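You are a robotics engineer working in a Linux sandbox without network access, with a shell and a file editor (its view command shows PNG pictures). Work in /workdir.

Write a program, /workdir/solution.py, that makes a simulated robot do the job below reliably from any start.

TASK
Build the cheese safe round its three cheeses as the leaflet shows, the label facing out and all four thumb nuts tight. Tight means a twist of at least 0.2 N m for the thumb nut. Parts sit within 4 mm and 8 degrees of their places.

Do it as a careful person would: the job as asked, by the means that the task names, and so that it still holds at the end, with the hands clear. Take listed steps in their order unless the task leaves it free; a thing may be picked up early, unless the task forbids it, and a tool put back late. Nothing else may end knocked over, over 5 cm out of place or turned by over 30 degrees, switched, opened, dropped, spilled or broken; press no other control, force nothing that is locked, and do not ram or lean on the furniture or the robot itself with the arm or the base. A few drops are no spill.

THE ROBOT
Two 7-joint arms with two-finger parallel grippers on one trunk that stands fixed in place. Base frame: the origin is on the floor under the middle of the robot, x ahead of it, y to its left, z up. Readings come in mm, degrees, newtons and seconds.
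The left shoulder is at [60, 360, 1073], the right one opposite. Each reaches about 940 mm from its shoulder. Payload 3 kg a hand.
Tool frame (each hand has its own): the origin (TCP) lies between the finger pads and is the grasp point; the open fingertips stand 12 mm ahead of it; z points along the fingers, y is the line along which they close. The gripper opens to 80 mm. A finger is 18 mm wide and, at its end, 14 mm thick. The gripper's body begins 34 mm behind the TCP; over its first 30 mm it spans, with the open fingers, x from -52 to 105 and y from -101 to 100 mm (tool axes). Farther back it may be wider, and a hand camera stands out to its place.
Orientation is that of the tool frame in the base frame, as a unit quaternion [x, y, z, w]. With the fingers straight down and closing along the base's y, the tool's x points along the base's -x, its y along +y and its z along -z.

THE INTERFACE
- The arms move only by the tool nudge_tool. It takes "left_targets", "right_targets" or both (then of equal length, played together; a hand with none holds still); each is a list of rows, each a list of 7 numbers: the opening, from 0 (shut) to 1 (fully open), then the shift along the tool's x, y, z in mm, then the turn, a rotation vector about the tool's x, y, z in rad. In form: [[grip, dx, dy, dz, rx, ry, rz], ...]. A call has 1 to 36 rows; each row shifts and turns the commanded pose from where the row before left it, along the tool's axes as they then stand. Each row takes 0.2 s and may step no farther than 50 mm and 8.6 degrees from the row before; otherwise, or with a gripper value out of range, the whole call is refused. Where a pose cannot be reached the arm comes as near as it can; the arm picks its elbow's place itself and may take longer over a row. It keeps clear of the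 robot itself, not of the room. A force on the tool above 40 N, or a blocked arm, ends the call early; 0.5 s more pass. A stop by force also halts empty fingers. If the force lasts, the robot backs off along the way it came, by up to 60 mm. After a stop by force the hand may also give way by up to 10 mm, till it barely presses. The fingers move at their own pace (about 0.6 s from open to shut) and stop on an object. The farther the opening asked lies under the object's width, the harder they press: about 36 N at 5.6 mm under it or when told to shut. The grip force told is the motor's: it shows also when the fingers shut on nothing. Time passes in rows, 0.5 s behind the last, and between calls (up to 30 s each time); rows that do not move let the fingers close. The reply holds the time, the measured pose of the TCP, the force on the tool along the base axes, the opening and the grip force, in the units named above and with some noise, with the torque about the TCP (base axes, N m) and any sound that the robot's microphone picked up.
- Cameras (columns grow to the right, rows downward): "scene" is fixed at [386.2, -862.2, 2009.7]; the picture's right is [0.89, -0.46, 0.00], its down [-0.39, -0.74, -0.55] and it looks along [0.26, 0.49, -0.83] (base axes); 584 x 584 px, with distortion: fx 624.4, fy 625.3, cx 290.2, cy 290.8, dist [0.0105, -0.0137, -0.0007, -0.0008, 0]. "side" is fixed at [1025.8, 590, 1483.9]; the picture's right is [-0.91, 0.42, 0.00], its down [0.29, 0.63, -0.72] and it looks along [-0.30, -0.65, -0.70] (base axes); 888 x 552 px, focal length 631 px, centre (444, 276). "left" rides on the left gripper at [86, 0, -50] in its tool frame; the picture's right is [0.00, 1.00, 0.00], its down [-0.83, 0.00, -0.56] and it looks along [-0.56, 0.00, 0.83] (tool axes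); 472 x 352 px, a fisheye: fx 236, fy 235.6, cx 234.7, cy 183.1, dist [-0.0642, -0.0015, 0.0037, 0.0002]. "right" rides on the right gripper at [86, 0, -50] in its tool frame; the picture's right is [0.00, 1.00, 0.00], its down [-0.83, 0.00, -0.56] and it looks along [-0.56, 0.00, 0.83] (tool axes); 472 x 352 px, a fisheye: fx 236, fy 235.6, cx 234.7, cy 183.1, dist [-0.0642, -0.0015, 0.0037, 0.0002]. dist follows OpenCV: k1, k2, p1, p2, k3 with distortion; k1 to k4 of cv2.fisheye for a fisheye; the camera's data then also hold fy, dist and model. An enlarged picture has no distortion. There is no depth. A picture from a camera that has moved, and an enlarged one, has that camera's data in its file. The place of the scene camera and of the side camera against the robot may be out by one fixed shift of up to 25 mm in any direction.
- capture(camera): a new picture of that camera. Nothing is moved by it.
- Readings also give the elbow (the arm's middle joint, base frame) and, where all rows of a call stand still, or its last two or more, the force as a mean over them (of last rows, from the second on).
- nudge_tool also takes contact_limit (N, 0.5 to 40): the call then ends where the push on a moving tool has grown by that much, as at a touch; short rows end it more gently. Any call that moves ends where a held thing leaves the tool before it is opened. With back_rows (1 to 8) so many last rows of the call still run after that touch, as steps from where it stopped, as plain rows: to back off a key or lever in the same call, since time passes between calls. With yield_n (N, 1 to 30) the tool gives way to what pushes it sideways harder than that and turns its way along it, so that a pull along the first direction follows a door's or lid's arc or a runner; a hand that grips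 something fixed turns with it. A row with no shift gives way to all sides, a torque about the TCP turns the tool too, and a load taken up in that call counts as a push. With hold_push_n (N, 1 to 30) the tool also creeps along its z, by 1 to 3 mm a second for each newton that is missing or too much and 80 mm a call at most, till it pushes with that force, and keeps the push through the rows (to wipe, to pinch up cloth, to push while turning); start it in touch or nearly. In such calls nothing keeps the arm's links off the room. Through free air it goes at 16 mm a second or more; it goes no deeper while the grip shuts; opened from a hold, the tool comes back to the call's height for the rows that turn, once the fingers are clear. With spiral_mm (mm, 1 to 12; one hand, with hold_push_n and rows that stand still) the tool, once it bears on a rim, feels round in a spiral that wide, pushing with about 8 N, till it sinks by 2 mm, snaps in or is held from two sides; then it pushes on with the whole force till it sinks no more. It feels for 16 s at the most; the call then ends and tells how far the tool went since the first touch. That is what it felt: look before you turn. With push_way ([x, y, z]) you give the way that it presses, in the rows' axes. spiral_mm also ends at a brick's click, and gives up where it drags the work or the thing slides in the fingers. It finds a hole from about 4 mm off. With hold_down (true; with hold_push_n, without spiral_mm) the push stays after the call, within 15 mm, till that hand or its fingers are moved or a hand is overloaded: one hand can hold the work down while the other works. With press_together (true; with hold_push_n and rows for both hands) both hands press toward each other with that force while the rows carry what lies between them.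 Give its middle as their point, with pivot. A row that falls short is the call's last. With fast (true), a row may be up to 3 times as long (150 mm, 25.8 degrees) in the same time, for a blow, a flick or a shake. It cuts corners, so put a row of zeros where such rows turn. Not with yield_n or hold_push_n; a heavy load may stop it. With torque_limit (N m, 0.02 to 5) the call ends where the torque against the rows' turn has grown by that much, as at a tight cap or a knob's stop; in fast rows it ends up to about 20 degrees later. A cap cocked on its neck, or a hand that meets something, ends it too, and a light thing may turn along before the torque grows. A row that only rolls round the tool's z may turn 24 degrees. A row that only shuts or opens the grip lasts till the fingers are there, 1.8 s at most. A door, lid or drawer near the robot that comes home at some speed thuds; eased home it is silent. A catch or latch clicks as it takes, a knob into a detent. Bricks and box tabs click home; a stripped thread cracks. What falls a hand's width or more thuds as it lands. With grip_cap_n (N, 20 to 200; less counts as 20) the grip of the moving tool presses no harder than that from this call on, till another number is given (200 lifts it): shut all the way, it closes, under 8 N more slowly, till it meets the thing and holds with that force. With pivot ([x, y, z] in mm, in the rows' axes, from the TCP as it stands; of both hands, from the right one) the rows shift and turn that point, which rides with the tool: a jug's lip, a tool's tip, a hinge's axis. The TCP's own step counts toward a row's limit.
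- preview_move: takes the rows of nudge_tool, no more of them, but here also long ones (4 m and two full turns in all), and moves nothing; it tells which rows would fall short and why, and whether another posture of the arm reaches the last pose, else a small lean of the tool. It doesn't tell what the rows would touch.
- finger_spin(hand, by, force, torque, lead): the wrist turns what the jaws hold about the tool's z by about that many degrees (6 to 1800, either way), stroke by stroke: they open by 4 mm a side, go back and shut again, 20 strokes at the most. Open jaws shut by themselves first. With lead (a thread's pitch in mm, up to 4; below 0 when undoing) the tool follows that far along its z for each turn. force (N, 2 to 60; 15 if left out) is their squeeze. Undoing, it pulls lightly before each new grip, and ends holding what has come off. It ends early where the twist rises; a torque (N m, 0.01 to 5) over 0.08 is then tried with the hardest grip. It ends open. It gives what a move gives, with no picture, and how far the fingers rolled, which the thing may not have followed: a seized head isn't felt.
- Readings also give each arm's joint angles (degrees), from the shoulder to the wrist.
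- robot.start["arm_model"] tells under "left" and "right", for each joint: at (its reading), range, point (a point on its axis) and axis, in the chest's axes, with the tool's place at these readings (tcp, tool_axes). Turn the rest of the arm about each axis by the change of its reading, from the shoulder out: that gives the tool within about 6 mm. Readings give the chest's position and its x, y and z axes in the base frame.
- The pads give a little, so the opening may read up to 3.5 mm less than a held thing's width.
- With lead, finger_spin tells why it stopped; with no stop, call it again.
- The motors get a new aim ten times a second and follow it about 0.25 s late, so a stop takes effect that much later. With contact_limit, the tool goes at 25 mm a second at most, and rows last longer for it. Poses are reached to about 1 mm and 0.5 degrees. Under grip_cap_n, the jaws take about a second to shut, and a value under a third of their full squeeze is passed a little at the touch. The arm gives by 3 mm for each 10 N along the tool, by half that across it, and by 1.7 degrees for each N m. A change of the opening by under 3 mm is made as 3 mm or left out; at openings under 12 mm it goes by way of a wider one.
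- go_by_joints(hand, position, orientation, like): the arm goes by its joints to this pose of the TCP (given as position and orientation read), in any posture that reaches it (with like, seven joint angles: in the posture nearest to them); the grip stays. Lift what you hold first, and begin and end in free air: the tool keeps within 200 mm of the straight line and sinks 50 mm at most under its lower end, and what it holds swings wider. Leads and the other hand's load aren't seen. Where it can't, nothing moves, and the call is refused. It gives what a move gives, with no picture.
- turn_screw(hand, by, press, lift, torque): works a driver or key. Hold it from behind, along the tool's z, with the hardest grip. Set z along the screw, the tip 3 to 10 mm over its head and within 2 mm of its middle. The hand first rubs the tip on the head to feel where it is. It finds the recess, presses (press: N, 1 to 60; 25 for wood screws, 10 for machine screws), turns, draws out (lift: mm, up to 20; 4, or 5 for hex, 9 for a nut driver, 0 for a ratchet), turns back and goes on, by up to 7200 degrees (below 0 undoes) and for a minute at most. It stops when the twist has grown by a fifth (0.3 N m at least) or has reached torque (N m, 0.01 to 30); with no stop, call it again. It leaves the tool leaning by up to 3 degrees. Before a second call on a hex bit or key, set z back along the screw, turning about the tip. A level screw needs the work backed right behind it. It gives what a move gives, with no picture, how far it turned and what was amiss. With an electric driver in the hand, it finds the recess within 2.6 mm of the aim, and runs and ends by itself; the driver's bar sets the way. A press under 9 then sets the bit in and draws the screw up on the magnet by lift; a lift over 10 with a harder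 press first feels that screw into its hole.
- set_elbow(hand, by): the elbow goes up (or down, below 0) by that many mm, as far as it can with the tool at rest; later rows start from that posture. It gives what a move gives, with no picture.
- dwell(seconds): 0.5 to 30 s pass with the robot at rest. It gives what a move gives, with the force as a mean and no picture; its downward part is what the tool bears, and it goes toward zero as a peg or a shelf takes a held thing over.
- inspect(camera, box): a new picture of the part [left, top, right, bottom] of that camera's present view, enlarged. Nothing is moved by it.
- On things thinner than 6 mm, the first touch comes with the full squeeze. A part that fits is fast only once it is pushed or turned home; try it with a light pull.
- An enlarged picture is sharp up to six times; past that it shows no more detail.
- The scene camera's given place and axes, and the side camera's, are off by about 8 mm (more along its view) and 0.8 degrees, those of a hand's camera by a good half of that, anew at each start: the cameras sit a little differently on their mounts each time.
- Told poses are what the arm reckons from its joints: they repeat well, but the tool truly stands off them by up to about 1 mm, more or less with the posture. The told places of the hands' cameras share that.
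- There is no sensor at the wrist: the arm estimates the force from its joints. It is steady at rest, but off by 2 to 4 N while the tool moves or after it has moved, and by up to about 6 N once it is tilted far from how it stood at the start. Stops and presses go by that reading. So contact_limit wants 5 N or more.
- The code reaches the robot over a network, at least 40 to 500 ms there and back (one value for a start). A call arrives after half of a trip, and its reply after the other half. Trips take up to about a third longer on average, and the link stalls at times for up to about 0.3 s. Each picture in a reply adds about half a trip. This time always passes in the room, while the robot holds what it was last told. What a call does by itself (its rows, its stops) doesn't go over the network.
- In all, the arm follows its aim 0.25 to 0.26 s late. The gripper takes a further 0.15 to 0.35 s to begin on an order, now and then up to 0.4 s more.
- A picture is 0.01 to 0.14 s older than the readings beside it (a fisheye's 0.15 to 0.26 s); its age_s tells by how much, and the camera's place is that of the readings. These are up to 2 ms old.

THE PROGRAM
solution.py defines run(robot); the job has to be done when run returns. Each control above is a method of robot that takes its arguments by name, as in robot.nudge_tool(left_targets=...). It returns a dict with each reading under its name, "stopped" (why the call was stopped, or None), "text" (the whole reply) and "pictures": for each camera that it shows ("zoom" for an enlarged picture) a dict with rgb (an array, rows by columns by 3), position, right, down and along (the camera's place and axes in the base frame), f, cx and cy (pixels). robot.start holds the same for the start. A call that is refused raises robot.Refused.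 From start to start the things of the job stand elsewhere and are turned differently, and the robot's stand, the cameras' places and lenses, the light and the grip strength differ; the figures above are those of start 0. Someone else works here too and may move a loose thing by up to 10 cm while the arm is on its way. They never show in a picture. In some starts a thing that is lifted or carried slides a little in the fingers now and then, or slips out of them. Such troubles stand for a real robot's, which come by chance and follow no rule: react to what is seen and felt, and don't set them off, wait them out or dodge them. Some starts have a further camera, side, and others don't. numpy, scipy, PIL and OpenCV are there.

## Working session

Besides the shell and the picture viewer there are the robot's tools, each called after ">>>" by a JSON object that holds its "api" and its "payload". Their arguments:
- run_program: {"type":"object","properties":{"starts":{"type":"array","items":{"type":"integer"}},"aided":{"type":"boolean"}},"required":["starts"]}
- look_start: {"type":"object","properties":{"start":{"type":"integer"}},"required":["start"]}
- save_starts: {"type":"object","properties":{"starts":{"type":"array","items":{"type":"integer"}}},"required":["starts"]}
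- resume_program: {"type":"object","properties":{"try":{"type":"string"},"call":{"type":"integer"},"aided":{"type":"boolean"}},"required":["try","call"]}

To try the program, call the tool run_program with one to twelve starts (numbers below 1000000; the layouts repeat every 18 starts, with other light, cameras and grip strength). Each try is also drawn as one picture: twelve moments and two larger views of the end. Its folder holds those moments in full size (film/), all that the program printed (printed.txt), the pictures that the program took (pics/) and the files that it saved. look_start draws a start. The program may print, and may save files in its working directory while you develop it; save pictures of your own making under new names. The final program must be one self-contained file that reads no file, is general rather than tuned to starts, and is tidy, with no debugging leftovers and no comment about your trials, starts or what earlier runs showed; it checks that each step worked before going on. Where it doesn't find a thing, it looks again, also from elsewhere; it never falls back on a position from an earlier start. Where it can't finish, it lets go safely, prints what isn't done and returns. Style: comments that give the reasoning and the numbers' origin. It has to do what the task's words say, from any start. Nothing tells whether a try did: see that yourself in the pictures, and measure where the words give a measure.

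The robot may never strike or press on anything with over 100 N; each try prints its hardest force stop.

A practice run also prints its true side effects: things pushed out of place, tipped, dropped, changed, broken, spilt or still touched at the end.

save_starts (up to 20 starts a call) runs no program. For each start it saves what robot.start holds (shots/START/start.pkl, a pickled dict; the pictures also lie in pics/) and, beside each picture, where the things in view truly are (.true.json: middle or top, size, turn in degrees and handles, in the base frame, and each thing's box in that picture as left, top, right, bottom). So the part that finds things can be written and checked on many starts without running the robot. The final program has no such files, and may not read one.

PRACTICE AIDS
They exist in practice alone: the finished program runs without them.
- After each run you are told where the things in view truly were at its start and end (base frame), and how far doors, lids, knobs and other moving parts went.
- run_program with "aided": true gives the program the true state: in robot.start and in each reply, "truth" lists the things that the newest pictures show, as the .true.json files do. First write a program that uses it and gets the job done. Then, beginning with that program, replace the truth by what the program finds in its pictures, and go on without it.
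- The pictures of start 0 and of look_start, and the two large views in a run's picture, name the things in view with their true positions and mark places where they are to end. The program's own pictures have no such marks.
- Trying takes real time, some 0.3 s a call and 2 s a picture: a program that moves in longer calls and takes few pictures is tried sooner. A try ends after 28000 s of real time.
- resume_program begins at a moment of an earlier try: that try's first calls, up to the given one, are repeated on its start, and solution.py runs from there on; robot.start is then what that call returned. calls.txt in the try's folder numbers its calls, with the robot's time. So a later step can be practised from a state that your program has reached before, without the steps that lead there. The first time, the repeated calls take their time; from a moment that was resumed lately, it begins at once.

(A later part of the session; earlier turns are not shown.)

```bash
cd /workdir; cat dev/shapes.py
```

```text
# ----------------------------------------------------------------------------
# The parts. Sizes are measured from enlarged pictures; each part's origin is
# the middle of its underside.
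# ----------------------------------------------------------------------------

TABLE = 740.0                       # height of the table top
TABLE_AREA = ((550, -750), (990, 550))   # its usable part; the leaflet stands behind
TABLE_BLOCK = np.array([[(545, -755, 0), (1250, 555, TABLE)]])   # what the hands keep out of
FLOOR, DECK, ROD_TOP = 14.0, 20.0, 166.0  # base: recess and sockets, top face, rod tips
RODS = [(95, 70), (-95, 70), (95, -70), (-95, -70)]
POST_HEIGHT, PANEL_HEIGHT, SLAT_TOP = 130.0, 123.0, 10.8
GROOVE = 7.0                        # from a post's middle to the floor of a groove
RAIL = 109.0                        # a panel's top rail begins at this height
EAVES = FLOOR + POST_HEIGHT         # the roof lies on the posts
ROOF = 10.0                         # its thickness
SLATE_TOP, STAND_FLOOR = 8.0, 8.0   # what the cheeses and the panels stand on at first


def outline(points, z):
    return [((*a, z), (*b, z)) for a, b in zip(points, points[1:] + points[:1])]


def rectangle(half_x, half_y, z, at=(0, 0)):
    return outline([(at[0] + sx * half_x, at[1] + sy * half_y)
                    for sx, sy in ((-1, -1), (1, -1), (1, 1), (-1, 1))], z)


def circle(radius, z, at=(0, 0)):
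    angles = np.arange(16) * np.pi / 8
    return outline([(at[0] + radius * np.cos(a), at[1] + radius * np.sin(a)) for a in angles], z)


def block(half_x, half_y, low, high, at=(0, 0)):
    return (at[0] - half_x, at[1] - half_y, low), (at[0] + half_x, at[1] + half_y, high)


def uprights(points, low, high):
    return [((*p, low), (*p, high)) for p in points]


def block_edges(half_x, half_y, low, high, at=(0, 0)):
    foot = rectangle(half_x, half_y, low, at)
    return foot + rectangle(half_x, half_y, high, at) + uprights([a[:2] for a, _ in foot], low, high)


def along_edges(edges, spacing):
    """Points on the edges, with the edges' directions there."""
    points, directions = [np.zeros((0, 3))], [np.zeros((0, 3))]
    for a, b in np.array(edges, float):
        length = np.linalg.norm(b - a)
        count = max(1, round(length / spacing))
        points.append(a + np.outer((np.arange(count) + 0.5) / count, b - a))
        directions.append(np.tile((b - a) / length, (count, 1)))
    return np.vstack(points), np.vstack(directions)


def lattice(low, high, spacing):
    ticks = [np.linspace(a, b, int(np.ceil((b - a) / spacing)) + 1) for a, b in zip(low, high)]
    return np.stack(np.meshgrid(*ticks, indexing="ij"), -1).reshape(-1, len(ticks))


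def skin_of(boxes, rounds=(), spacing=7.0):
    """Points on the faces of boxes and turned bodies; they stand for them in clearance checks."""
    points = []
    for low, high in boxes:
        inner = lattice(low, high, spacing)
        points.append(inner[(np.isclose(inner, low) | np.isclose(inner, high)).any(1)])
    for x, y, profile in rounds:
        line = np.array([(0, profile[0][1]), *profile, (0, profile[-1][1])])
        for a, b in zip(line, line[1:]):
            points += [[(x + r * np.cos(angle), y + r * np.sin(angle), z) for angle in np.arange(0, 6.28, 6.28 / int(r + 2))]
                       for r, z in np.linspace(a, b, int(np.linalg.norm(b - a) / spacing) + 2)[1:]]
    return np.vstack(points)


class Shape:
    """Boxes hide things and are in the way, edges are what a picture shows.
    Rounds are turned bodies (x, y, [(radius, z), ...]), seen by their outline.
    `face_edges` lie on a thin part's faces and run together when it is seen edge-on.
    `top` is the height of the face seen from above, `bore` the radius kept
    clear of its dark middle, `period` the turn after which it looks the same."""

    def __init__(self, boxes=(), edges=(), rounds=(), face_edges=(), spacing=5.0,
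                 top=None, colour=None, bore=0.0, period=180):
        self.boxes = np.array(boxes, float).reshape(-1, 2, 3)
        self.points, self.directions = along_edges(edges, spacing)
        self.on_faces = along_edges(face_edges, spacing)
        self.spacing, self.top, self.colour, self.bore, self.period = spacing, top, colour, bore, period
        angles = np.arange(40) * np.pi / 20
        self.rounds = [np.array([(x + r * np.cos(a), y + r * np.sin(a), z)
                                 for r, z in profile for a in angles]) for x, y, profile in rounds]
        around = [(body.min(0), body.max(0)) for body in self.rounds]
        self.bulk = np.array(list(self.boxes) + around)
        self.low, self.high = self.bulk[:, 0].min(0), self.bulk[:, 1].max(0)
        self.skin = skin_of(self.boxes, rounds)
        # Points 3 mm inside: two thin parts in one plane would hardly reach into each other's skin.
        cores = [(np.minimum(low + 3, high - 3), high - 3) for low, high in self.boxes]
        self.core = np.vstack([skin_of([box]) for box in cores] + [self.bulk.mean(1)])
        self.hull = np.vstack([corners(*box) for box in self.boxes] + self.rounds)
        self.middle = UP * self.high[2] / 2
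        self.is_round = not len(self.boxes)

    def resting(self, attitude):
        """Turned like this, with its middle over the origin and its lowest point on the plane."""
        x, y, _ = apply(attitude, self.middle)
        return shift(-x, -y, -apply(attitude, self.hull)[:, 2].min()) @ attitude

    def seen_from(self, eye):
        """Edge points and directions for an eye at this place of the shape's frame."""
        points, directions = [self.points], [self.directions]
        if abs(eye[1]) > 25:
            points.append(self.on_faces[0])
            directions.append(self.on_faces[1])
        for body in self.rounds:
            rays = body - eye
            ahead = rays.mean(0) / np.linalg.norm(rays.mean(0))
            across = np.linalg.svd(ahead[None])[2][1:]
            flat = rays @ across.T / np.maximum(rays @ ahead, 1.0)[:, None]
            rim = body[cv2.convexHull((1000 * flat).astype(np.float32), returnPoints=False)[:, 0]]
            more = along_edges(list(zip(rim, np.roll(rim, -1, 0))), self.spacing)
            points.append(more[0])
            directions.append(more[1])
        return np.vstack(points), np.vstack(directions)


class RodEnd(Shape):
    """Only the two flanks count: the rings of a rod's tip and of its hole are too easily mixed up."""

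    def seen_from(self, eye):
        points, directions = super().seen_from(eye)
        flanks = np.abs(directions[:, 2]) > 0.9
        return points[flanks], directions[flanks]


class FlatPanel(Shape):
    """A panel that lies shows only its upper face clearly: its outline, and that of the gauze."""

    def __init__(self, standing):
        half = standing.high[0]
        rings = [[(-x, 0, z), (x, 0, z), (x, 0, PANEL_HEIGHT - z), (-x, 0, PANEL_HEIGHT - z)]
                 for x, z in ((half, 0), (half - 19.3, 15))]
        super().__init__(standing.boxes, [(ring[i - 1], ring[i]) for ring in rings for i in range(4)],
                         spacing=4.0, colour=standing.colour)

    def seen_from(self, eye):
        return self.points + (0, 3 * np.sign(eye[1]), 0), self.directions


def base_shape():
    """A board's foot is lost in its shadow, so only the top's edges count."""
    edges = rectangle(118, 93, DECK) + rectangle(87.25, 46.35, DECK)
    for rod in RODS:
        edges += rectangle(13.9, 13.9, DECK, rod)
    rods = [(*rod, [(2.7, FLOOR), (2.8, ROD_TOP - 1), (2, ROD_TOP)]) for rod in RODS]
    return Shape([block(118, 93, 0, DECK)], edges, rods, top=DECK, colour="wood")


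def rack_shape():
    boxes = [block(78, 45, 5, SLAT_TOP)]
    edges = [((-76, y, SLAT_TOP), (76, y, SLAT_TOP))
             for slat in range(6) for y in (15.4 * slat - 45, 15.4 * slat - 32)]
    for end in (-82, 82):
        boxes.append(block(4, 45, 0, 28, (end, 0)))
        edges += block_edges(3.85, 44.85, 0, 27.7, (end, 0))    # the bars' edges are eased
    return Shape(boxes, edges, top=SLAT_TOP, colour="pale wood")


def post_section(half=13, groove=4):
    """The grooves, 8 wide and 6 deep, lie in the +x and +y faces."""
    return [(-half, -half), (half, -half), (half, -groove), (GROOVE, -groove), (GROOVE, groove), (half, groove),
            (half, half), (groove, half), (groove, GROOVE), (-groove, GROOVE), (-groove, half), (-half, half)]


def post_top_shape():
    """Only the top face, with its eased edges: among the walls the rest of a post misleads more than it tells."""
    return Shape([block(13, 13, -1, 0)], outline(post_section(12.85, 4.1), 0) + circle(4.1, 0), spacing=1.2)


def post_shape():
    section = post_section()
    edges = outline(section, POST_HEIGHT) + circle(4.05, POST_HEIGHT) + outline(section, 0)
    edges += uprights([p for p in section if 13 in np.abs(p)], 0, POST_HEIGHT)
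    pieces = [(-13, -13, 7, 7), (7, -13, 13, -4), (-13, 7, -4, 13), (4, 4, 13, 13)]
    boxes = [((a, b, 0), (c, d, POST_HEIGHT)) for a, b, c, d in pieces]
    return Shape(boxes, edges, spacing=2.5, top=POST_HEIGHT, colour="wood", bore=6.0, period=360)


def panel_shape(half, colour):
    """A frame 6 thick with rails of 14 and stiles of 20; the gauze hides nothing."""
    boxes = [block(half, 3, 0, 14), block(half, 3, RAIL, PANEL_HEIGHT),
             block(10, 3, 14, RAIL, (10 - half, 0)), block(10, 3, 14, RAIL, (half - 10, 0))]
    # Seen edge-on, only the corners and the top rail's joint tell how high it is: more points there.
    marks = [((x, y - 0.25, z), (x, y + 0.25, z))
             for x in (-half, half) for z in (0, RAIL, PANEL_HEIGHT) for y in np.linspace(-1.8, 1.8, 7)]
    edges = block_edges(half, 3.2, 0, PANEL_HEIGHT)     # the bright wood bleeds over its edges by 0.2 mm
    return Shape(boxes, edges + marks, face_edges=block_edges(half - 20, 3, 14, RAIL),
                 spacing=4.0, top=PANEL_HEIGHT, colour=colour)


def roof_shape():
    edges = rectangle(118, 93, ROOF)
    for rod in RODS:
        edges += circle(4.0, ROOF, rod)
    return Shape([block(118, 93, 0, ROOF), block(45, 8, ROOF, 34)], edges, top=ROOF, colour="wood")


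def turned_shape(profile, top, colour):
    return Shape(rounds=[(0, 0, profile)], spacing=2.0, top=top, colour=colour, period=1)


SHAPES = {
    "base": base_shape(),
    "rack": rack_shape(),
    "post": post_shape(),
    "post top": post_top_shape(),
    "roof": roof_shape(),
    "long panel": panel_shape(87, "cream"),
    "short panel": panel_shape(62, "cream"),
    "labelled panel": panel_shape(87, "blue"),
    "nut": turned_shape([(11.7, 0), (12.3, 0.6), (12.3, 12.8), (10.4, 15.2), (6, 17.3), (1, 18)], 13.0, "brass"),
    "goat cheese": turned_shape([(18.5, 0), (21.3, 3), (22.4, 10), (22.4, 18), (21, 27), (18, 30.5)], 20.0, "white"),
    "washed cheese": turned_shape([(19, 0), (21.3, 3), (22, 10), (22, 24), (21, 33), (18, 36)], 22.0, "orange"),
    "ashed cheese": turned_shape([(20, 0), (22, 3), (21.5, 8), (13.5, 44), (10, 47.5)], 22.0, "grey"),
    "slate": Shape([block(115, 35, 0, SLATE_TOP)], rectangle(115, 35, SLATE_TOP), top=SLATE_TOP, colour="dark"),
    "stand": Shape([block(53, 34, 0, 32)]),     # the piece of the stand under one panel
    "rod end": RodEnd(rounds=[(0, 0, [(2.95, -9), (2.95, -2)])], spacing=0.5),
}
PANELS = ("labelled panel", "long panel", "short panel")
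# How the tall parts look once they have toppled. A post's grooves may lie on any side, so they are left out.
TOPPLED = {kind: FlatPanel(SHAPES[kind]) for kind in PANELS}
TOPPLED["post"] = Shape([block(13, 13, 0, POST_HEIGHT)], block_edges(13, 13, 0, POST_HEIGHT), spacing=2.5, colour="wood")


class Part:
    """A thing with its pose: in the base frame, or in the tool frame of the hand that holds it."""

    def __init__(self, kind, pose, hand=None, shape=None):
        self.kind, self.pose, self.hand = kind, pose, hand
        self.shape = shape or SHAPES[kind]
        self.home = None        # where it last stood on the table, once it has been taken
        self.seat = None        # its pose on the base, once it is built in

    @property
    def place(self):
        return self.pose[:3, 3]

    @property
    def middle(self):
        return apply(self.pose, self.shape.middle)

    @property
    def has_fallen(self):
        return tilt_of(self.pose) > 45

    def footprint(self):
        """A level frame on the table under its middle, and its half lengths in that frame."""
        level = placed(*self.middle[:2], TABLE, yaw_of(self.pose))
        return level, np.abs(apply(inverse(level) @ self.pose, self.shape.hull)).max(0)[:2]


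def hand_boxes(opening):
    """The gripper in its tool frame: body, flange, the wrist on whichever side it may be, a box
    on the body's back, the camera on its stalk; last, three boxes for each finger."""
    boxes = [block(24, 102, -48, -34), block(35, 104, -160, -48), block(46, 46, -170, -95), block(110, 110, -290, -170),
             ((-52, -17, -100), (-24, 17, -40)), ((24, -6, -105), (85, 6, -56)), ((74, -13, -80), (110, 13, -39))]
    for side in (-1, 1):
        boxes.append(block(9, 7, -6, 12, (0, side * (opening / 2 + 7))))
        boxes.append(block(10.5, 10, -20, -6, (0, side * (opening / 2 + 11))))
        boxes.append(block(10.5, 13, -34, -20, (0, side * (opening / 2 + 14))))
    return np.array(boxes, float)


@cache
def hand_skin(opening):
    return skin_of(hand_boxes(opening), spacing=10.0)
```

```bash
cd /workdir; cat dev/fake.py; cat dev/fakeall.sh dev/fsum.sh dev/build.py dev/ed.py dev/mkx.sh dev/x5.py dev/load.py dev/ik.py
```

```text
#!/usr/bin/env python3
"""Kinematic smoke test of solution.py (dev build): blank pictures, fits pretend to succeed."""
import sys,os,pickle,copy,json,glob,time
import numpy as np
from scipy.spatial.transform import Rotation as R
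S=int(sys.argv[1]); os.makedirs('/tmp/fake_start%d'%S,exist_ok=True); os.chdir('/tmp/fake_start%d'%S); S%=18
G={'__name__':'sol'}; 
import types; M=types.ModuleType('sol'); sys.modules['sol']=M; G=M.__dict__
exec(compile(open('/workdir/solution.py').read(),'solution.py','exec'),G)
exec(open('/workdir/dev/devtools.py').read(),G)
globals().update({k:v for k,v in G.items() if k not in('print','__name__')})
exec(open('/workdir/dev/ik.py').read())
class Fake:
    class Refused(Exception): pass
    def __init__(s):
        s.start=pickle.load(open(f'/workdir/shots/{S}/start.pkl','rb')); s.t=0
        s.P={h:frame(s.start[h+'_position'],R.from_quat(s.start[h+'_orientation']).as_matrix()) for h in('left','right')}
        s.mount={h:inverse(s.P[h])@told_pose(s.start['pictures'][h]) for h in s.P}
        s.w={h:80. for h in s.P}; s.g={h:0 for h in s.P}; s.n=0; s.pics=0
        s.ik={h:IK(s.start['arm_model'][h]) for h in s.P}; s.q={h:s.ik[h].solve(np.radians(s.start[h+'_joint angles']),s.P[h])[0] for h in s.P}
    def rep(s,**k):
        r=dict(clock=s.t,stopped=None,text='',pictures={},truth=[dict(name=n,centre=[740,-100,750],yaw=s.n*40,foot_top_z=[740,760]) for n in ('thumb nut','grooved post','goat cheese','ashed cheese','washed cheese','short gauze panel','labelled gauze panel')])
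        for h,P in s.P.items():
            r.update({h+'_position':list(P[:3,3]),h+'_orientation':list(R.from_matrix(P[:3,:3]).as_quat()),h+'_gripper_width':s.w[h],h+'_grip_force':s.g[h],h+'_contact_force':[0,0,0],h+'_moment':[0,0,.01*s.g[h]],h+'_joint angles':list(np.degrees(s.q[h]))})
        r.update(k); return r
    def nudge_tool(s,left_targets=None,right_targets=None,**o):
        for h,rows in(('left',left_targets),('right',right_targets)):
            if not rows: continue
            assert 1<=len(rows)<=36
            for r in rows:
                assert 0<=r[0]<=1 and np.linalg.norm(r[1:4])<=50 and np.degrees(np.linalg.norm(r[4:]))<=(24 if not any(r[1:6]) else 8.6),r
                s.P[h]=s.P[h]@from_step(np.array(r[1:]))
                if any(r[1:]):
                    s.q[h],e=s.ik[h].solve(s.q[h],s.P[h]); q=np.degrees(s.q[h]); JS.append((h,*q))
                    if (e>2e-3 or q[5]<6) and s.n!=WARN[0]: WARN[0]=s.n; print('  !! joints',h,'miss' if e>2e-3 else 'wrist',q.round().astype(int).tolist(),getattr(B[0],h).stance(s.P[h]).round().astype(int).tolist(),getattr(getattr(B[0],h).held,'kind',''))
                if watch(h,s.P[h],r,o): s.w[h]=0; s.g[h]=0; return s.rep(stopped='the held thing left the tool')
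            w=80*rows[-1][0]; s.w[h]=w; s.g[h]=0
            if WIDTH[h] is not None:
                if w<WIDTH[h]: s.w[h]=WIDTH[h]; s.g[h]=30
                elif 'nut' not in str(getattr(B[0],h).grip and getattr(B[0],h).grip.width==25 and 'nut'): WIDTH[h]=None
            a=getattr(B[0],h)
            if a.spare_reach(s.P[h][:3,3],s.P[h][:3,2])<0: print('  !! out of reach',h,a.stance(s.P[h]))
        s.t+=.2*len(left_targets or right_targets)+.8; s.n+=1
        return s.rep()
    def pic(s,h):
        p=dict(s.start['pictures'][h]); E=s.P[h]@s.mount[h]
        p.update(position=E[:3,3],right=E[:3,0],down=E[:3,1],along=E[:3,2]); s.t+=.5; s.pics+=1
        return p
    def capture(s,camera): return s.rep(pictures={camera:s.pic(camera)})
    def inspect(s,camera,box): return s.rep(pictures={'zoom':s.pic(camera)})
    def go_by_joints(s,hand,position,orientation,like): s.P[hand]=frame(position,R.from_quat(orientation).as_matrix()); s.q[hand]=s.ik[hand].solve(np.radians(like),s.P[hand],it=99)[0]; return s.rep()
    def preview_move(s,left_targets=None,right_targets=None):
        h='left' if left_targets else 'right'; P,q=s.P[h],s.q[h]; rows=left_targets or right_targets; assert 1<=len(rows)<=36
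        for r in rows:
            for k in range(3):
                q,e=s.ik[h].solve(q,P@from_step(np.array(r[1:])*(k+1)/3))
            P=P@from_step(np.array(r[1:]))
            if e>2e-3: print('  !! preview short',h); return {h+' hand would fall short':'x','pictures':{}}
        return {'pictures':{}}
    def dwell(s,seconds): s.t+=seconds; return s.rep()
    def finger_spin(s,hand,by,**k):
        s.P[hand]=s.P[hand]@shift(z=k.get('lead',0)*by/360); s.t+=30; return s.rep(**{'fingers rolled':100})
JS=[]; WARN=[0]; STAT={}; RNG=np.random.default_rng(int(sys.argv[1])); A=dict(a.split('=') for a in sys.argv if '=' in a); FELL=set()
def fake_search(s,part):
    others=[p for p in s.in_room() if p is not part]; k=part.kind
    if part in FELL:
        FELL.discard(part)
        for i in range(500):
            shape=TOPPLED.get(k,SHAPES[k]); att=turn('x',RNG.choice([90,-90]) if k in TOPPLED else RNG.choice([180,90]) if k=='nut' else 103 if k=='ashed cheese' else RNG.choice([180,90]) if 'cheese' in k else 0)
            yaw=yaw_of(part.pose)+RNG.normal()*25 if k in PANELS else RNG.uniform(0,360)
            g=Part(k,placed(*(part.middle[:2]+RNG.normal(size=2)*(40+i)),TABLE,yaw)@shape.resting(att),shape=shape)
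            if g.middle[0]>590 and clearance(shift(0,0,3000),0,s.cloud([part]))>0 and nearest_box(apply(inverse(g.pose),s.cloud([part])),np.array([[g.shape.low,g.shape.high]]),9)>3: break
        part.pose,part.shape=g.pose,shape
    elif k in('roof','base','rack'): part.pose=placed(*part.place[:2],ground_at(part.middle,others),yaw_of(part.pose))
    elif k not in PANELS:
        t=tilt_of(part.pose); up=part.pose[:3,2]
        if t<(11 if k=='post' else 45): part.shape=SHAPES[k]; att=np.eye(4)
        else: att=turn('z',np.degrees(np.arctan2(up[1],up[0])))@turn('y',90 if t<112 or k=='post' else 180)
        part.pose=shift(*part.middle[:2],ground_at(part.middle,others))@part.shape.resting(att)
    else: part.pose=shift(z=TABLE+3-part.middle[2])@part.pose
    print('\n  search',k,part.middle.round(),'yaw %.0f tilt %.0f'%(yaw_of(part.pose),tilt_of(part.pose)),'t',round(s.robot._r.t))
Bench.search=fake_search
def watch(h,P,r,o):
    b=B[0]; a=getattr(b,h)
    if not b.parts or np.linalg.norm(r[1:4])<6 or o: return
    if a.held and a.held.kind.split()[-1] in A.get('drop','').split(',') and WIDTH[h] and RNG.random()<float(A.get('p',.02)):
        WIDTH[h]=None; FELL.add(a.held); return True
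    if a.held:
        low=apply(P@a.held.pose,a.held.shape.hull)[:,2].min()-TABLE; t=STAT.setdefault(a.held.kind.split()[-1],np.zeros(3)); t+=np.linalg.norm(r[1:4])*np.array([1,low>40,low>100])
    if 'clear' in sys.argv and not(a.squeeze>2 and not a.held):
        c=clearance(P,a.width,b.cloud(),a.held); t=table_clearance(P,a.width,a.held)
        if min(c,t)<2.5: print('  !! close',h,a.held and a.held.kind,round(c,1),round(t,1),a.stance(P).round(),min(b.in_room(),key=lambda p:clearance(P,a.width,apply(p.pose,p.shape.skin),a.held)).kind)
    if a.spare_reach(P[:3,3],P[:3,2])<2 or abs(a.twist(P))>152: print('  !! reach/twist',h,a.stance(P).round(),a.twist(P))
if 'like' in A: G['ELBOW_LEFT']=eval(A['like'])
WIDTH={'left':None,'right':None}; B=[None]
_c0=Bench.close_on
def close_on(s,arm,part,grip): WIDTH[arm.name]=grip.width; return _c0(s,arm,part,grip)
Bench.close_on=close_on
f0=G['fit']
def fit_(views,freedoms,*a,**k):
    b={p:p.pose for p in freedoms}
    if 'real' in sys.argv: f0(views,freedoms,*a,**k)
    for p in b: p.pose=b[p]
    return {p:1. for p in b}
EndFace.measured_pose=lambda s:s.pose; EndFace.moved_since=lambda s,e:0; G['label_side']=lambda v,p:-1
G['fit']=fit_; G['fit_held']=lambda *a:1.
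def survey(s):
    B[0]=s; s.parts=[p for p in truth_parts(S) if p.kind in SHAPES]
    for p in s.parts:
        if p.kind in('base','roof','rack') : p.pose=nearest_turn(p.pose,-90,180)
        if 'cheese' in p.kind: goat=p; p.pose=placed(*p.place,-90)
    nuts=s.all_of('nut')
    while len(s.all_of('nut'))<4:
        q=np.r_[RNG.uniform((630,-20),(730,80)),TABLE]
        if np.linalg.norm((s.cloud()-q)[:,:2],axis=1).min()>RNG.uniform(25,50): s.parts.append(Part('nut',shift(*q)))
    ch=s.all_of(*CHEESES); d=ch[0].place-ch[1].place
    s.parts.append(Part('slate',placed(*np.mean([c.place[:2] for c in ch],0),TABLE,np.degrees(np.arctan2(d[1],d[0])))))
    s.parts+=[Part('stand',p.pose@shift(z=-8)) for p in s.all_of(*PANELS)]
    for k in A.get('move','').split(','):
        for p in s.all_of(k)[:2]:
            P0=p.pose
            for i in range(300):
                a=RNG.normal()*.6; p.pose=shift(*(100-i/4)*np.array([np.cos(a),np.sin(a)]))@P0
                if apply(p.pose,p.shape.hull)[:,0].max()<1000 and nearest_box(apply(inverse(p.pose),s.cloud([p])),np.array([[p.shape.low,p.shape.high]]),39)>20: break
            else: p.pose=P0
            print('  search moved',k,p.place.round())
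    for a in s.arms: a.camera.table_tone=np.array([0,0,5.])
Builder.survey=survey
_pl0=Rig.play
def _pl(s,rows,**o):
    r=_pl0(s,rows,**o)
    if r and 'injected' in r:
        for a in rows:
            if a.held: FELL.add(a.held); WIDTH[a.name]=None
    return r
Rig.play=_pl
_sd0=Bench.stand_down
def _sd(s):
    with open('end.pkl','wb') as f: G['_Pk'](f).dump(s)
    _sd0(s)
Bench.stand_down=_sd
r=Fake(); t=time.time(); G['run'](r); print('\nsim',r.t,'moves',r.n,'pics',r.pics,'cpu',time.time()-t)
for h in('left','right'):
    J_=np.array([j[1:] for j in JS if j[0]==h]); print('RANGE',h,J_.min(0).round().astype(int).tolist(),J_.max(0).round().astype(int).tolist())
print({k:v.round().tolist() for k,v in STAT.items()})
print(''.join(l.split('PRINT')[0][-700:] for l in open('log.txt').read().split('EXC')[1:]))
#!/bin/bash
# fakeall.sh offset args...
o=$1; shift; cd /workdir/dev
for s in 0 1 2 3 4 5 6 7 8; do python3 fake.py $((s+o)) "$@" > /tmp/f$s.txt 2>&1; done & for s in 9 10 11 12 13 14 15 16 17; do python3 fake.py $((s+o)) "$@" > /tmp/f$s.txt 2>&1; done; wait
for s in $(seq 0 17); do echo "== $s" $(grep -oE "FAILED.{0,90}|sim [0-9]*|cpu [0-9]*" /tmp/f$s.txt | head -3) "|" $(grep -E "^  search" /tmp/f$s.txt | sed -E 's/  search //; s/panel//; s/ t [0-9]+//; s/\. / /g; s/ +/ /g' | head -${1:-5} | tr '\n' ';'); grep -oE "!! .*|Starting.*" /tmp/f$s.txt | grep -v "None.*base\|left the tool\|right roof 25" | sed 's/Starting the step again//' | cut -c1-100| head -${2:-3}; done
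#!/usr/bin/env python3
"""build.py [final] [stop=N] [resume=RUN:step] [skip=a,b] [extra=file]"""
import sys,pickle,base64,pickletools,io
D='/workdir/dev/'; A=dict((a.split('=',1)+[''])[:2] for a in sys.argv[1:])
src=''.join(open(D+f+'.py').read() for f in 'geo shapes vision finder arms routes bench builder'.split())
if 'final' not in A:
    res='None'
    if 'resume' in A:
        run,i=A['resume'].split(':'); raw=open(f'/workdir/runs/{run}/ck{int(i):02d}.pkl','rb').read()
        f=io.BytesIO(raw)
        for op,_,_ in pickletools.genops(f): pass
        n=pickle.load(f); res=repr((int(i),n,base64.b64encode(raw).decode())); print('resume at call',n)
    src+=open(D+'rec.py').read()+open(D+'wrapdev.py').read()
    src+=f"RESUME={res}\nSTOP={A.get('stop',99)}\nSKIP={A.get('skip','').split(',')}\nONLY=[{A.get('only','')}]\nEXTRA=None\n"
    if 'extra' in A: src+=open(D+A['extra']).read()
open('/workdir/solution.py','w').write(src); compile(src,'solution.py','exec')
def sub(path, pairs):
    path='/workdir/dev/'+path; s=open(path).read()
    for a,b in pairs:
        assert s.count(a)==1,(path,a,s.count(a))
        s=s.replace(a,b)
    open(path,'w').write(s)
def cut(path,a,b,new):
    path='/workdir/dev/'+path; s=open(path).read(); i=s.index(a); j=s.index(b,i) if b else len(s)
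    open(path,'w').write(s[:i]+new+s[j:])
#!/bin/bash
# mkx.sh "{32:'post',...}"
cd /workdir/dev; (echo "INJECT_SRC='''INJECT=$1'''"; cat x5.py) > x5g.py; python3 build.py extra=x5g.py

# ---- dev: drop injection
import re as _re
_S=int((_re.findall(r'start(\d+)$',_os.getcwd())or[-1])[0]); _RNG=np.random.default_rng(_S)
_CH=['goat cheese','ashed cheese','washed cheese']; _PA=['long panel','short panel','labelled panel']; _NU=[f'nut {i}' for i in (1,2,3,4)]; _PO=[f'post {i}' for i in (1,2,3,4)]
# plan: ({kind: which of them (in order of first taking) are dropped}, skipped steps)
PLANS={'pa':({'panel':(0,2)},['roof']+_NU),'pb':({'panel':(1,3)},['roof']+_NU),
       'cheese':({'cheese':(0,1,2),'post':(0,3)},_PA+['roof']+_NU),
       'nut':({'nut':(0,1,2,3),'roof':(),'rack':(0,)},_PA),
       'drag':({'post':(1,2),'panel':(0,)},['roof']+_NU)}
exec(INJECT_SRC)
SKIPS={s:PLANS[k][1] for s,k in INJECT.items()}
_DROP=PLANS[INJECT[_S]][0] if _S in INJECT else {}; _DONE=set(); _SEEN={}; _HAND={}
_play1=Rig.play
def _inject(s,rows,**o):
    for arm,own in rows.items():
        p=arm.held
        if not p or o: continue
        k=p.kind.split()[-1]; seen=_SEEN.setdefault(k,[])
        if id(p) not in seen: seen.append(id(p)); _HAND[id(p)]='left' if arm.name=='left' and _RNG.random()<(.5 if k=='panel' else .3) else 'right'
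        if seen.index(id(p)) in _DROP.get(k,()) and id(p) not in _DONE and len(own)>=8 and not isinstance(arm.grip,Makeshift) and arm.name in(_HAND[id(p)],'right'):
            _DONE.add(id(p)); i=max(int(len(own)*(_RNG.uniform(.3,.95) if arm.name=='left' else _RNG.uniform(.15,.6))),2)
            _REC.note('INJECT',p.kind,arm.name,i,len(own))
            _play1(s,{a:q[:i] for a,q in rows.items() if q[:i]})
            if k!='rack':
                cloud=s.cloud(); st=arm.stance(arm.aim); ang={'panel':14,'post':20}.get(k,70); opts=[]
                for up in (0,15,30,50):
                    for sg in _RNG.permutation([1,-1]):
                        t=raised(arm.aim,up)@turn('x' if k=='panel' else 'y',sg*ang)
                        if clearance(t,arm.span+16,cloud,p)>8 and table_clearance(t,arm.span+16,p)>(22 if k in('panel','post') else 5) and arm.reaches(t,15) and (arm.want_of_bend(t)<12 or k=='panel'): opts.append((up,t))
                if opts: _play1(s,{arm:arm.rows([raised(arm.aim,opts[0][0]),opts[0][1]],20)})
            arm.opening=min(arm.width+20,80); _play1(s,{arm:arm.still(3)})
            return 'the held thing left the tool (injected)'
    return _play1(s,rows,**o)
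Rig.play=_inject
if INJECT.get(_S)=='nut':
    def _sn(s,rod):
        arm=s.right; nut=next((n for n in s.loose('nut') if s.is_on_rod(n,rod)),None)
        if nut is None or not (arm.held or s.take(arm,nut,nut_grips())): nut=s.start_nut(rod)
        s.leave(arm); s.stroke(nut,22.); s.let_go(arm); nut.seat=inverse(s.base.pose)@nut.pose
    Builder.set_nut=_sn
if INJECT.get(_S)=='drag':
    def _pull(s,part,d):
        aim=part.middle[:2]+d
        try: s.drag(part,lambda carried,yaws:20*(np.linalg.norm(carried(part.shape.middle)[...,:2]-aim,axis=-1)-8).clip(0))
        except Failure as e: print('DRAGTEST',e)
        _REC.note('DRAGGED',part.kind,'aim',aim,'got',part.middle)
    _pr0,_fb0=Builder.park_roof,Builder.fetch_base; _ONCE=set()
    def _pr(s):
        if 'roof' not in _ONCE: _ONCE.add('roof'); _pull(s,s.all_of('roof')[0],(-35,-20))
        _pr0(s)
    def _fb(s):
        if 'base' not in _ONCE: _ONCE.add('base'); _pull(s,s.base,(-15,-40))
        _fb0(s)
    Builder.park_roof,Builder.fetch_base=_pr,_fb
# offline loader: exec all sources + devtools, and load checkpoints
import sys,pickle,io
D='/workdir/dev/'
for f in 'geo shapes vision finder arms routes bench builder devtools'.split(): exec(compile(open(D+f+'.py').read(),D+f+'.py','exec'))
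class _Up(pickle.Unpickler):
    def persistent_load(s,i):
        return None if i=='robot' else TOPPLED[i[6:]] if i[:6]=='topld:' else SHAPES.get(i[6:],SHAPES['nut']) if i[:6]=='shape:' else globals()[i[6:]]
def ck(run,i): return _Up(open(f'/workdir/runs/{run}/ck{i:02d}.pkl','rb')).load()
def P_(P): return np.r_[P[:3,3],yaw_of(P),tilt_of(P)]
import numpy as np, pickle
from scipy.spatial.transform import Rotation as _R
class IK:
    def __init__(s,m,chest=(0,0,1073)):
        s.q0=np.radians(m['at']); s.rng=np.radians(m['range']); s.p=np.array(m['point'])+chest; s.a=np.array(m['axis'],float); s.a/=np.linalg.norm(s.a,axis=1)[:,None]
        s.T=np.eye(4); u,_,v=np.linalg.svd(np.array(m['tool_axes']).T); s.T[:3,:3]=u@v; s.T[:3,3]=np.array(m['tcp'])+chest
    def fk(s,q):
        M=np.eye(4); P=[];A=[]
        Rs=_R.from_rotvec(s.a*(q-s.q0)[:,None]).as_matrix()
        for i in range(7):
            P.append(M[:3,:3]@s.p[i]+M[:3,3]); A.append(M[:3,:3]@s.a[i])
            E=np.eye(4); E[:3,:3]=Rs[i]; E[:3,3]=s.p[i]-Rs[i]@s.p[i]; M=M@E
        T=M@s.T; A=np.array(A); P=np.array(P)
        return T,np.vstack([np.cross(A,T[:3,3]-P).T/1000,A.T]),P
    def solve(s,q,G,w=np.ones(7),k=0,qn=None,damp=1e-4,it=30):
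        for i in range(it):
            T,J,_=s.fk(q); e=np.r_[(G[:3,3]-T[:3,3])/1000,_R.from_matrix(G[:3,:3]@T[:3,:3].T).as_rotvec()]
            if np.abs(e).max()<2e-4 and i: break
            Jw=J*w; Ji=w[:,None]*Jw.T@np.linalg.inv(Jw@Jw.T+damp*np.eye(6)); d=Ji@e
            if k and i==0: d=d+(np.eye(7)-Ji@J)@(k*(qn-q))
            d*=min(1,.3/max(np.abs(d).max(),1e-9)); q=np.clip(q+d,*s.rng.T)
        return q,np.abs(e).max()
```

```bash
cd /workdir; cat dev/wrapdev.py; cat dev/lg; cat /tmp/t30.py; cat dev/rs.py; cat /tmp/sl.py; grep -n "^def \|^class \|^[A-Z_]* = " dev/vision.py
```

```text
import os as _os
np.set_printoptions(suppress=True,precision=2,linewidth=200)
_REC=None
def _e(a,b): return to_step(inverse(a)@b)*[1,1,1,57.3,57.3,57.3]
def _p(P): return np.r_[P[:3,3],yaw_of(P),tilt_of(P)]
def _overlay(view,parts,others):
    im=view.rgb.clip(0,255).astype('u1').copy()
    for t in traces_of([view],parts,others,0.6):
        good=t.weight*(np.abs(t.linearise()[0])<np.maximum(.5*t.scale,.7))>.3
        for q,g in zip(t.pixels,good): cv2.circle(im,(int(q[0]*16),int(q[1]*16)),9,(0,255,255) if g else (255,0,255),-1,cv2.LINE_AA,4)
    return im
_fit0=fit
def fit(views,freedoms,others=(),*a,**k):
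    before={p:p.pose for p in freedoms}
    r=_fit0(views,freedoms,others,*a,**k)
    if _REC and not _QUIET and 'widths' not in k and not (len(views)==1 and a==() and k.get('reach')==0):
        for p in freedoms: _REC.note('  fit',p.kind,p.hand or '','sup %.2f'%r[p],'d',_e(before[p],p.pose),'at',to_step(inverse(before[p]@inverse(before[p]))@p.pose@turn('x',180))*[1,1,1,57.3,57.3,57.3] if p.hand else _p(p.pose))
        if views and _REC.n>_SURVEYED[0]:
            ims=[cv2.resize(_overlay(v,list(freedoms),list(dict.fromkeys([*others,*freedoms]))),(472,472)) for v in views]
            _os.makedirs('ov',exist_ok=True); cv2.imwrite(f'ov/{_REC.n:04d}_{list(freedoms)[0].kind.split()[0]}.jpg',np.hstack(ims)[...,::-1],[1,88])
    return r
_SURVEYED=[0]; _QUIET=[]
_mo0=make_out
def make_out(guess,views,others):
    _QUIET.append(1)
    try: part,sup=_mo0(guess,views,others)
    finally: _QUIET.pop()
    close=views[0].lens.get('model')!='fisheye' if views else False
    if _REC:
        _REC.note('  make_out','close' if close else 'wide',part.kind,'sup %.2f'%sup,'middle',part.middle,'yaw %.0f tilt %.0f'%(yaw_of(part.pose),tilt_of(part.pose)),'up',part.pose[2,:3])
        if close:
            ims=[cv2.resize(_overlay(v,[part],others),(472,472)) for v in views]
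            _os.makedirs('ov',exist_ok=True); cv2.imwrite(f'ov/{_REC.n:04d}_found_{part.kind.split()[0]}.jpg',np.hstack(ims)[...,::-1],[1,88])
    return part,sup
_held0=fit_held
def fit_held(view,part,sigma,others):
    p0=part.pose; r=_held0(view,part,sigma,others)
    if _REC:
        _REC.note('  hold',part.kind,'sup %.2f'%r,'d(tool)',_e(np.eye(4),part.pose@inverse(p0)),'at',_e(np.eye(4),part.pose@turn('x',180)))
        _os.makedirs('ov',exist_ok=True); cv2.imwrite(f'ov/{_REC.n:04d}_hold_{part.kind.split()[0]}.jpg',cv2.resize(_overlay(view,[part],others),(472,472))[...,::-1],[1,88])
    return r
_mp0,_ms0,_ls0=EndFace.measured_pose,EndFace.moved_since,label_side
_ei0=EndFace.__init__
def _ei(s,view,panel): _ei0(s,view,panel); s.dev=view,panel
def _mp(s):
    r=_mp0(s); view,panel=s.dev
    _REC.note('  endface foot',s.foot(),None if r is None else _e(np.eye(4),r@inverse(s.pose)),'at',None if r is None else _e(np.eye(4),r@inverse(panel.pose@inverse(s.pose)@inverse(rail_grip(panel,np.sign(r[0,0])).pose))))
    return r
def _ms(s,e):
    r=_ms0(s,e); _REC.note('  moved %.2f'%r); return r
EndFace.__init__,EndFace.measured_pose,EndFace.moved_since=_ei,_mp,_ms
def label_side(view,panel):
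    r=_ls0(view,panel); pose=view.seen_pose(panel); side=np.sign(inverse(pose)[1,3])
    red=lambda xs: view.colours(to_pixels(view.lens,apply(pose,[(x,3*side,RAIL+z) for x in xs for z in(4,7,10)]))[None])[0,:,0].mean()
    _REC.note('  label',r,'seen side',side,'ratio %.2f'%(red(range(-24,25,3))/red((-46,-42,-38,38,42,46)))); return r
_play0=Rig.play
_CAP=[1750]
def _play(s,rows,**o):
    if s.robot.clock>_CAP[0]: _CAP[0]=1e9; raise Failure('dev time cap')
    r=_play0(s,rows,**o)
    _REC.note('play',*[f'{a.name[0]}{len(q)} {a.stance(a.pose)} w{a.width} g{s.robot.last.get(a.name+"_grip_force")} F{a.force} M{np.array(s.robot.last[a.name+"_moment"])}' for a,q in rows.items()],o or '',s.robot.last.get('heard') or '')
    return r
Rig.play=_play
class _Pk(_pickle.Pickler):
    def persistent_id(s,o):
        if isinstance(o,Recorder): return 'robot'
        if isinstance(o,Shape):
            for k,v in SHAPES.items():
                if v is o: return 'shape:'+k
            for k,v in TOPPLED.items():
                if v is o: return 'topld:'+k
        if isinstance(o,type) and globals().get(o.__name__) is o: return 'class:'+o.__name__
class _Up(_pickle.Unpickler):
    def persistent_load(s,i):
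        return _REC if i=='robot' else SHAPES[i[6:]] if i[:6]=='shape:' else TOPPLED[i[6:]] if i[:6]=='topld:' else globals()[i[6:]]
def run(robot):
    global _REC
    robot=_REC=Recorder(robot); first=0
    if RESUME:
        import io,base64
        first,n0,blob=RESUME; b=_Up(io.BytesIO(base64.b64decode(blob))).load(); robot.n=n0
        if 'left_position' in robot.start:
            for a in b.arms: a.read(robot.start)
    else: b=Builder(robot)
    steps=b.steps(); import re
    S=int((re.findall(r'start(\d+)$',_os.getcwd())or[-1])[0]); skip=globals().get('SKIPS',{}).get(S,SKIP if not ONLY or S in ONLY else [])
    try:
        for i,(name,step) in enumerate(steps):
            if i<first or name in skip: continue
            if i>=STOP: break
            with open(f'ck{i:02d}.pkl','wb') as f: _Pk(f).dump(b); _pickle.dump(robot.n,f)
            robot.note('=====',i,name); t=robot.clock
            _SURVEYED[0]=10**9 if i==0 else 0
            b.carry_out(step)
            print(i,name,'%.0f'%(robot.clock-t),end='; ')
        with open(f'ck{i if i>=STOP else i+1:02d}.pkl','wb') as f: _Pk(f).dump(b); _pickle.dump(robot.n,f)
        if EXTRA: EXTRA(b,S)
        if STOP>50: b.stand_down(); print('DONE %.0f'%robot.clock)
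    except Exception as e:
        robot.note('EXC',_traceback.format_exc()); print('\nFAILED',name,repr(e))
        b.stand_down()
_print0=print
def print(*a,**k):
    _print0(*a,**k)
    if _REC and 'end' not in k and 'file' not in k: _REC.note('PRINT',*a)
#!/bin/bash
# lg RUN from to [width]
awk "/===== $2 /{p=1} /===== $3 /{p=0} p" /workdir/runs/$1/log.txt | grep '^\[' | sed 's/{.contact_limit.: \([0-9]*\).0}/CL\1/; s/stopped nudge_tool.*as was asked.*/STOP/; s/ M\[[^]]*\]//g; s/  */ /g' | cut -c1-${4:-150}
exec(open('/workdir/dev/load.py').read())
b=ck('017_start30',12)
for a in b.arms: a.misses=[]
for p in b.parts:
    if p.seat is None: print(p.kind,P_(p.pose))
panel=b.all_of('long panel')[0]; panel.shape=TOPPLED['long panel']
for xy,yaw in (((636,-5.8),156),((636,-5.8),-24),((802,-149),90),((802,-149),-90),((746,-101),114)):
    panel.pose=placed(*xy,TABLE,yaw)@panel.shape.resting(turn('x',-90))
    for i in range(5):
        g=edge_goal(panel); c=g(partial(apply,panel.pose),yaw_of(panel.pose))
        if c==0: break
        t=time.time()
        try: arm,grip,moves=b.plan_drag(panel,g)
        except Failure as e: print('FAIL'); break
        a=panel.middle,yaw_of(panel.pose); panel.pose=moves[-1]@panel.pose
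        print(a[0].round(),round(a[1]),'cost %.0f'%c,arm.name,apply(grip.pose,(0,0,18)).round(),'tilt',grip.drawback,len(moves),'->',panel.middle.round(),round(yaw_of(panel.pose)),'%.0f'%g(partial(apply,panel.pose),yaw_of(panel.pose)),'%.1fs'%(time.time()-t))
    print()
# replay the survey on recorded runs and compare with the old checkpoint
exec(open('/workdir/dev/load.py').read())
import itertools
def records(d):
    with open(d+'/record.pkl','rb') as f:
        while True: yield pickle.load(f)
class Replay:
    class Refused(Exception): pass
    def __init__(s,d): s.it=records(d); s.start=decoded(next(s.it)[2])
    def __getattr__(s,name):
        def call(**kw):
            n,k,r=next(s.it); assert n==name,(n,name); return decoded(r)
        return call
for run in sys.argv[1:]:
    t=time.time(); b=Builder(Replay('/workdir/runs/'+run))
    try: b.survey()
    except Exception as e: print(run,'EXC',repr(e)); continue
    try: old=ck(run,1)
    except Exception as e: print(run,'no ck',len(b.parts)); continue
    worst=[]
    for p in b.parts:
        q=min(old.all_of(p.kind),key=lambda q:np.linalg.norm(q.place-p.place)); d=gap(p.pose,q.pose)
        if d[0]>1 or d[1]>1.5 and not p.shape.is_round: worst.append((p.kind,np.round(d,1)))
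    print(run,len(b.parts),'%.0fs'%(time.time()-t),worst)
import glob,re,sys
for d in sorted(sum((glob.glob(f'/workdir/runs/{r}_start*') for r in sys.argv[1:]),[])):
    L=open(d+'/log.txt').read().split('\n'); step=''
    for i,l in enumerate(L):
        if '=====' in l: step=l.split('=====')[1].strip()
        if 'PRINT Starting' in l and ('left the tool;' in l or 'has left the fingers' in l):
            p=[x for x in L[max(0,i-4):i] if ' play ' in x][-1]; hand='l' if 'left hand' in l else 'r'
            m=re.search(r' '+hand+r'\d+ \[([^\]]*)\]',p) or re.search(r' l\d+ \[([^\]]*)\]',p)
            st=[round(float(v)) for v in m.group(1).split()]
            nxt=[]
            for x in L[i+1:]:
                if 'make_out close' in x: nxt.append(x)
                elif nxt and ' fit ' in x or 'EXC' in x or '=====' in x or 'PRINT' in x or 'contact_limit' in x and nxt: break
            b=max(nxt,key=lambda x:float(re.search(r'sup (\S+)',x).group(1)),default='')
            print(d[-11:].replace('_start',':'),step,hand,st,'CL' if 'contact' in p else '','->',re.sub(r'\.\d+| +(?= )','',re.sub(r'.*close |up.*','',b.replace('sup 0.','s'))))
7:def nominal_mount():
13:def spread(x, y, z, rx, ry, rz):
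20:STANDING = spread(10, 10, 0.3, 0.1, 0.1, 10)
21:STANDING_ROUND = spread(10, 10, 0.3, 0.1, 0.1, 0.01)
22:PROPPED = spread(10, 10, 6, 6, 6, 10)
23:GRIPPED = spread(0.4, 0.5, 4, 0.4, 5, 0.4)
24:SWUNG = spread(0.1, 0.5, 0.1, 0.4, 5, 0.4)
25:SEATED = spread(3, 3, 3, 1, 1, 3)
26:GRIPPED_ROUND = spread(2, 0.7, 3, 0.5, 3, 0.01)
27:SUNK = spread(0.01, 0.7, 3, 0.01, 0.01, 0.01)   # of a nut the fingers leave too little in view to tell more
28:ACROSS_PADS = spread(0.01, 0.7, 0.01, 0.8, 0.01, 0.5)
29:IN_SOCKET = spread(3, 3, 0.5, 0.1, 0.1, 2)
30:HELD_OUT = spread(10, 1.5, 6, 0.7, 5, 0.7)      # a panel in the other hand, in its own axes
31:UNBOUND = spread(20, 20, 10, 2, 2, 10)
32:MOUNT_ERROR = spread(5, 5, 5, 0.6, 0.6, 0.6)        # as the robot's description gives it
33:ARM_ERROR = spread(0.3, 0.3, 0.3, 0.06, 0.06, 0.06)  # told against true pose, view by view
36:def told_pose(picture):
40:class Camera:
49:def to_pixels(lens, points):
62:def blocked(eye, points, boxes):
73:def grown(boxes, by):
77:class View:
129:def step_jacobian(points, gradients):
134:class Trace:
203:def step_axes(part, pose):
208:def stepped(part, pose, step):
213:def solve(traces, priors, calibrate=False):
254:def traces_of(views, parts, others, reach):
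262:def snap(part, views, others, sigma, reach):
289:def support(traces, part):
295:FROM_AFAR = (3, 2, 1.2, 0.8, 0.6)   # mm within which edges are taken, round by round, after a rough guess
298:def fit(views, freedoms, others=(), reach=6.0, widths=(1.5, 0.8, 0.6)):
312:def fit_held(view, part, sigma, others):
328:class EndFace:
387:def shows_label(view, panel):
398:def label_side(view, panel):
```

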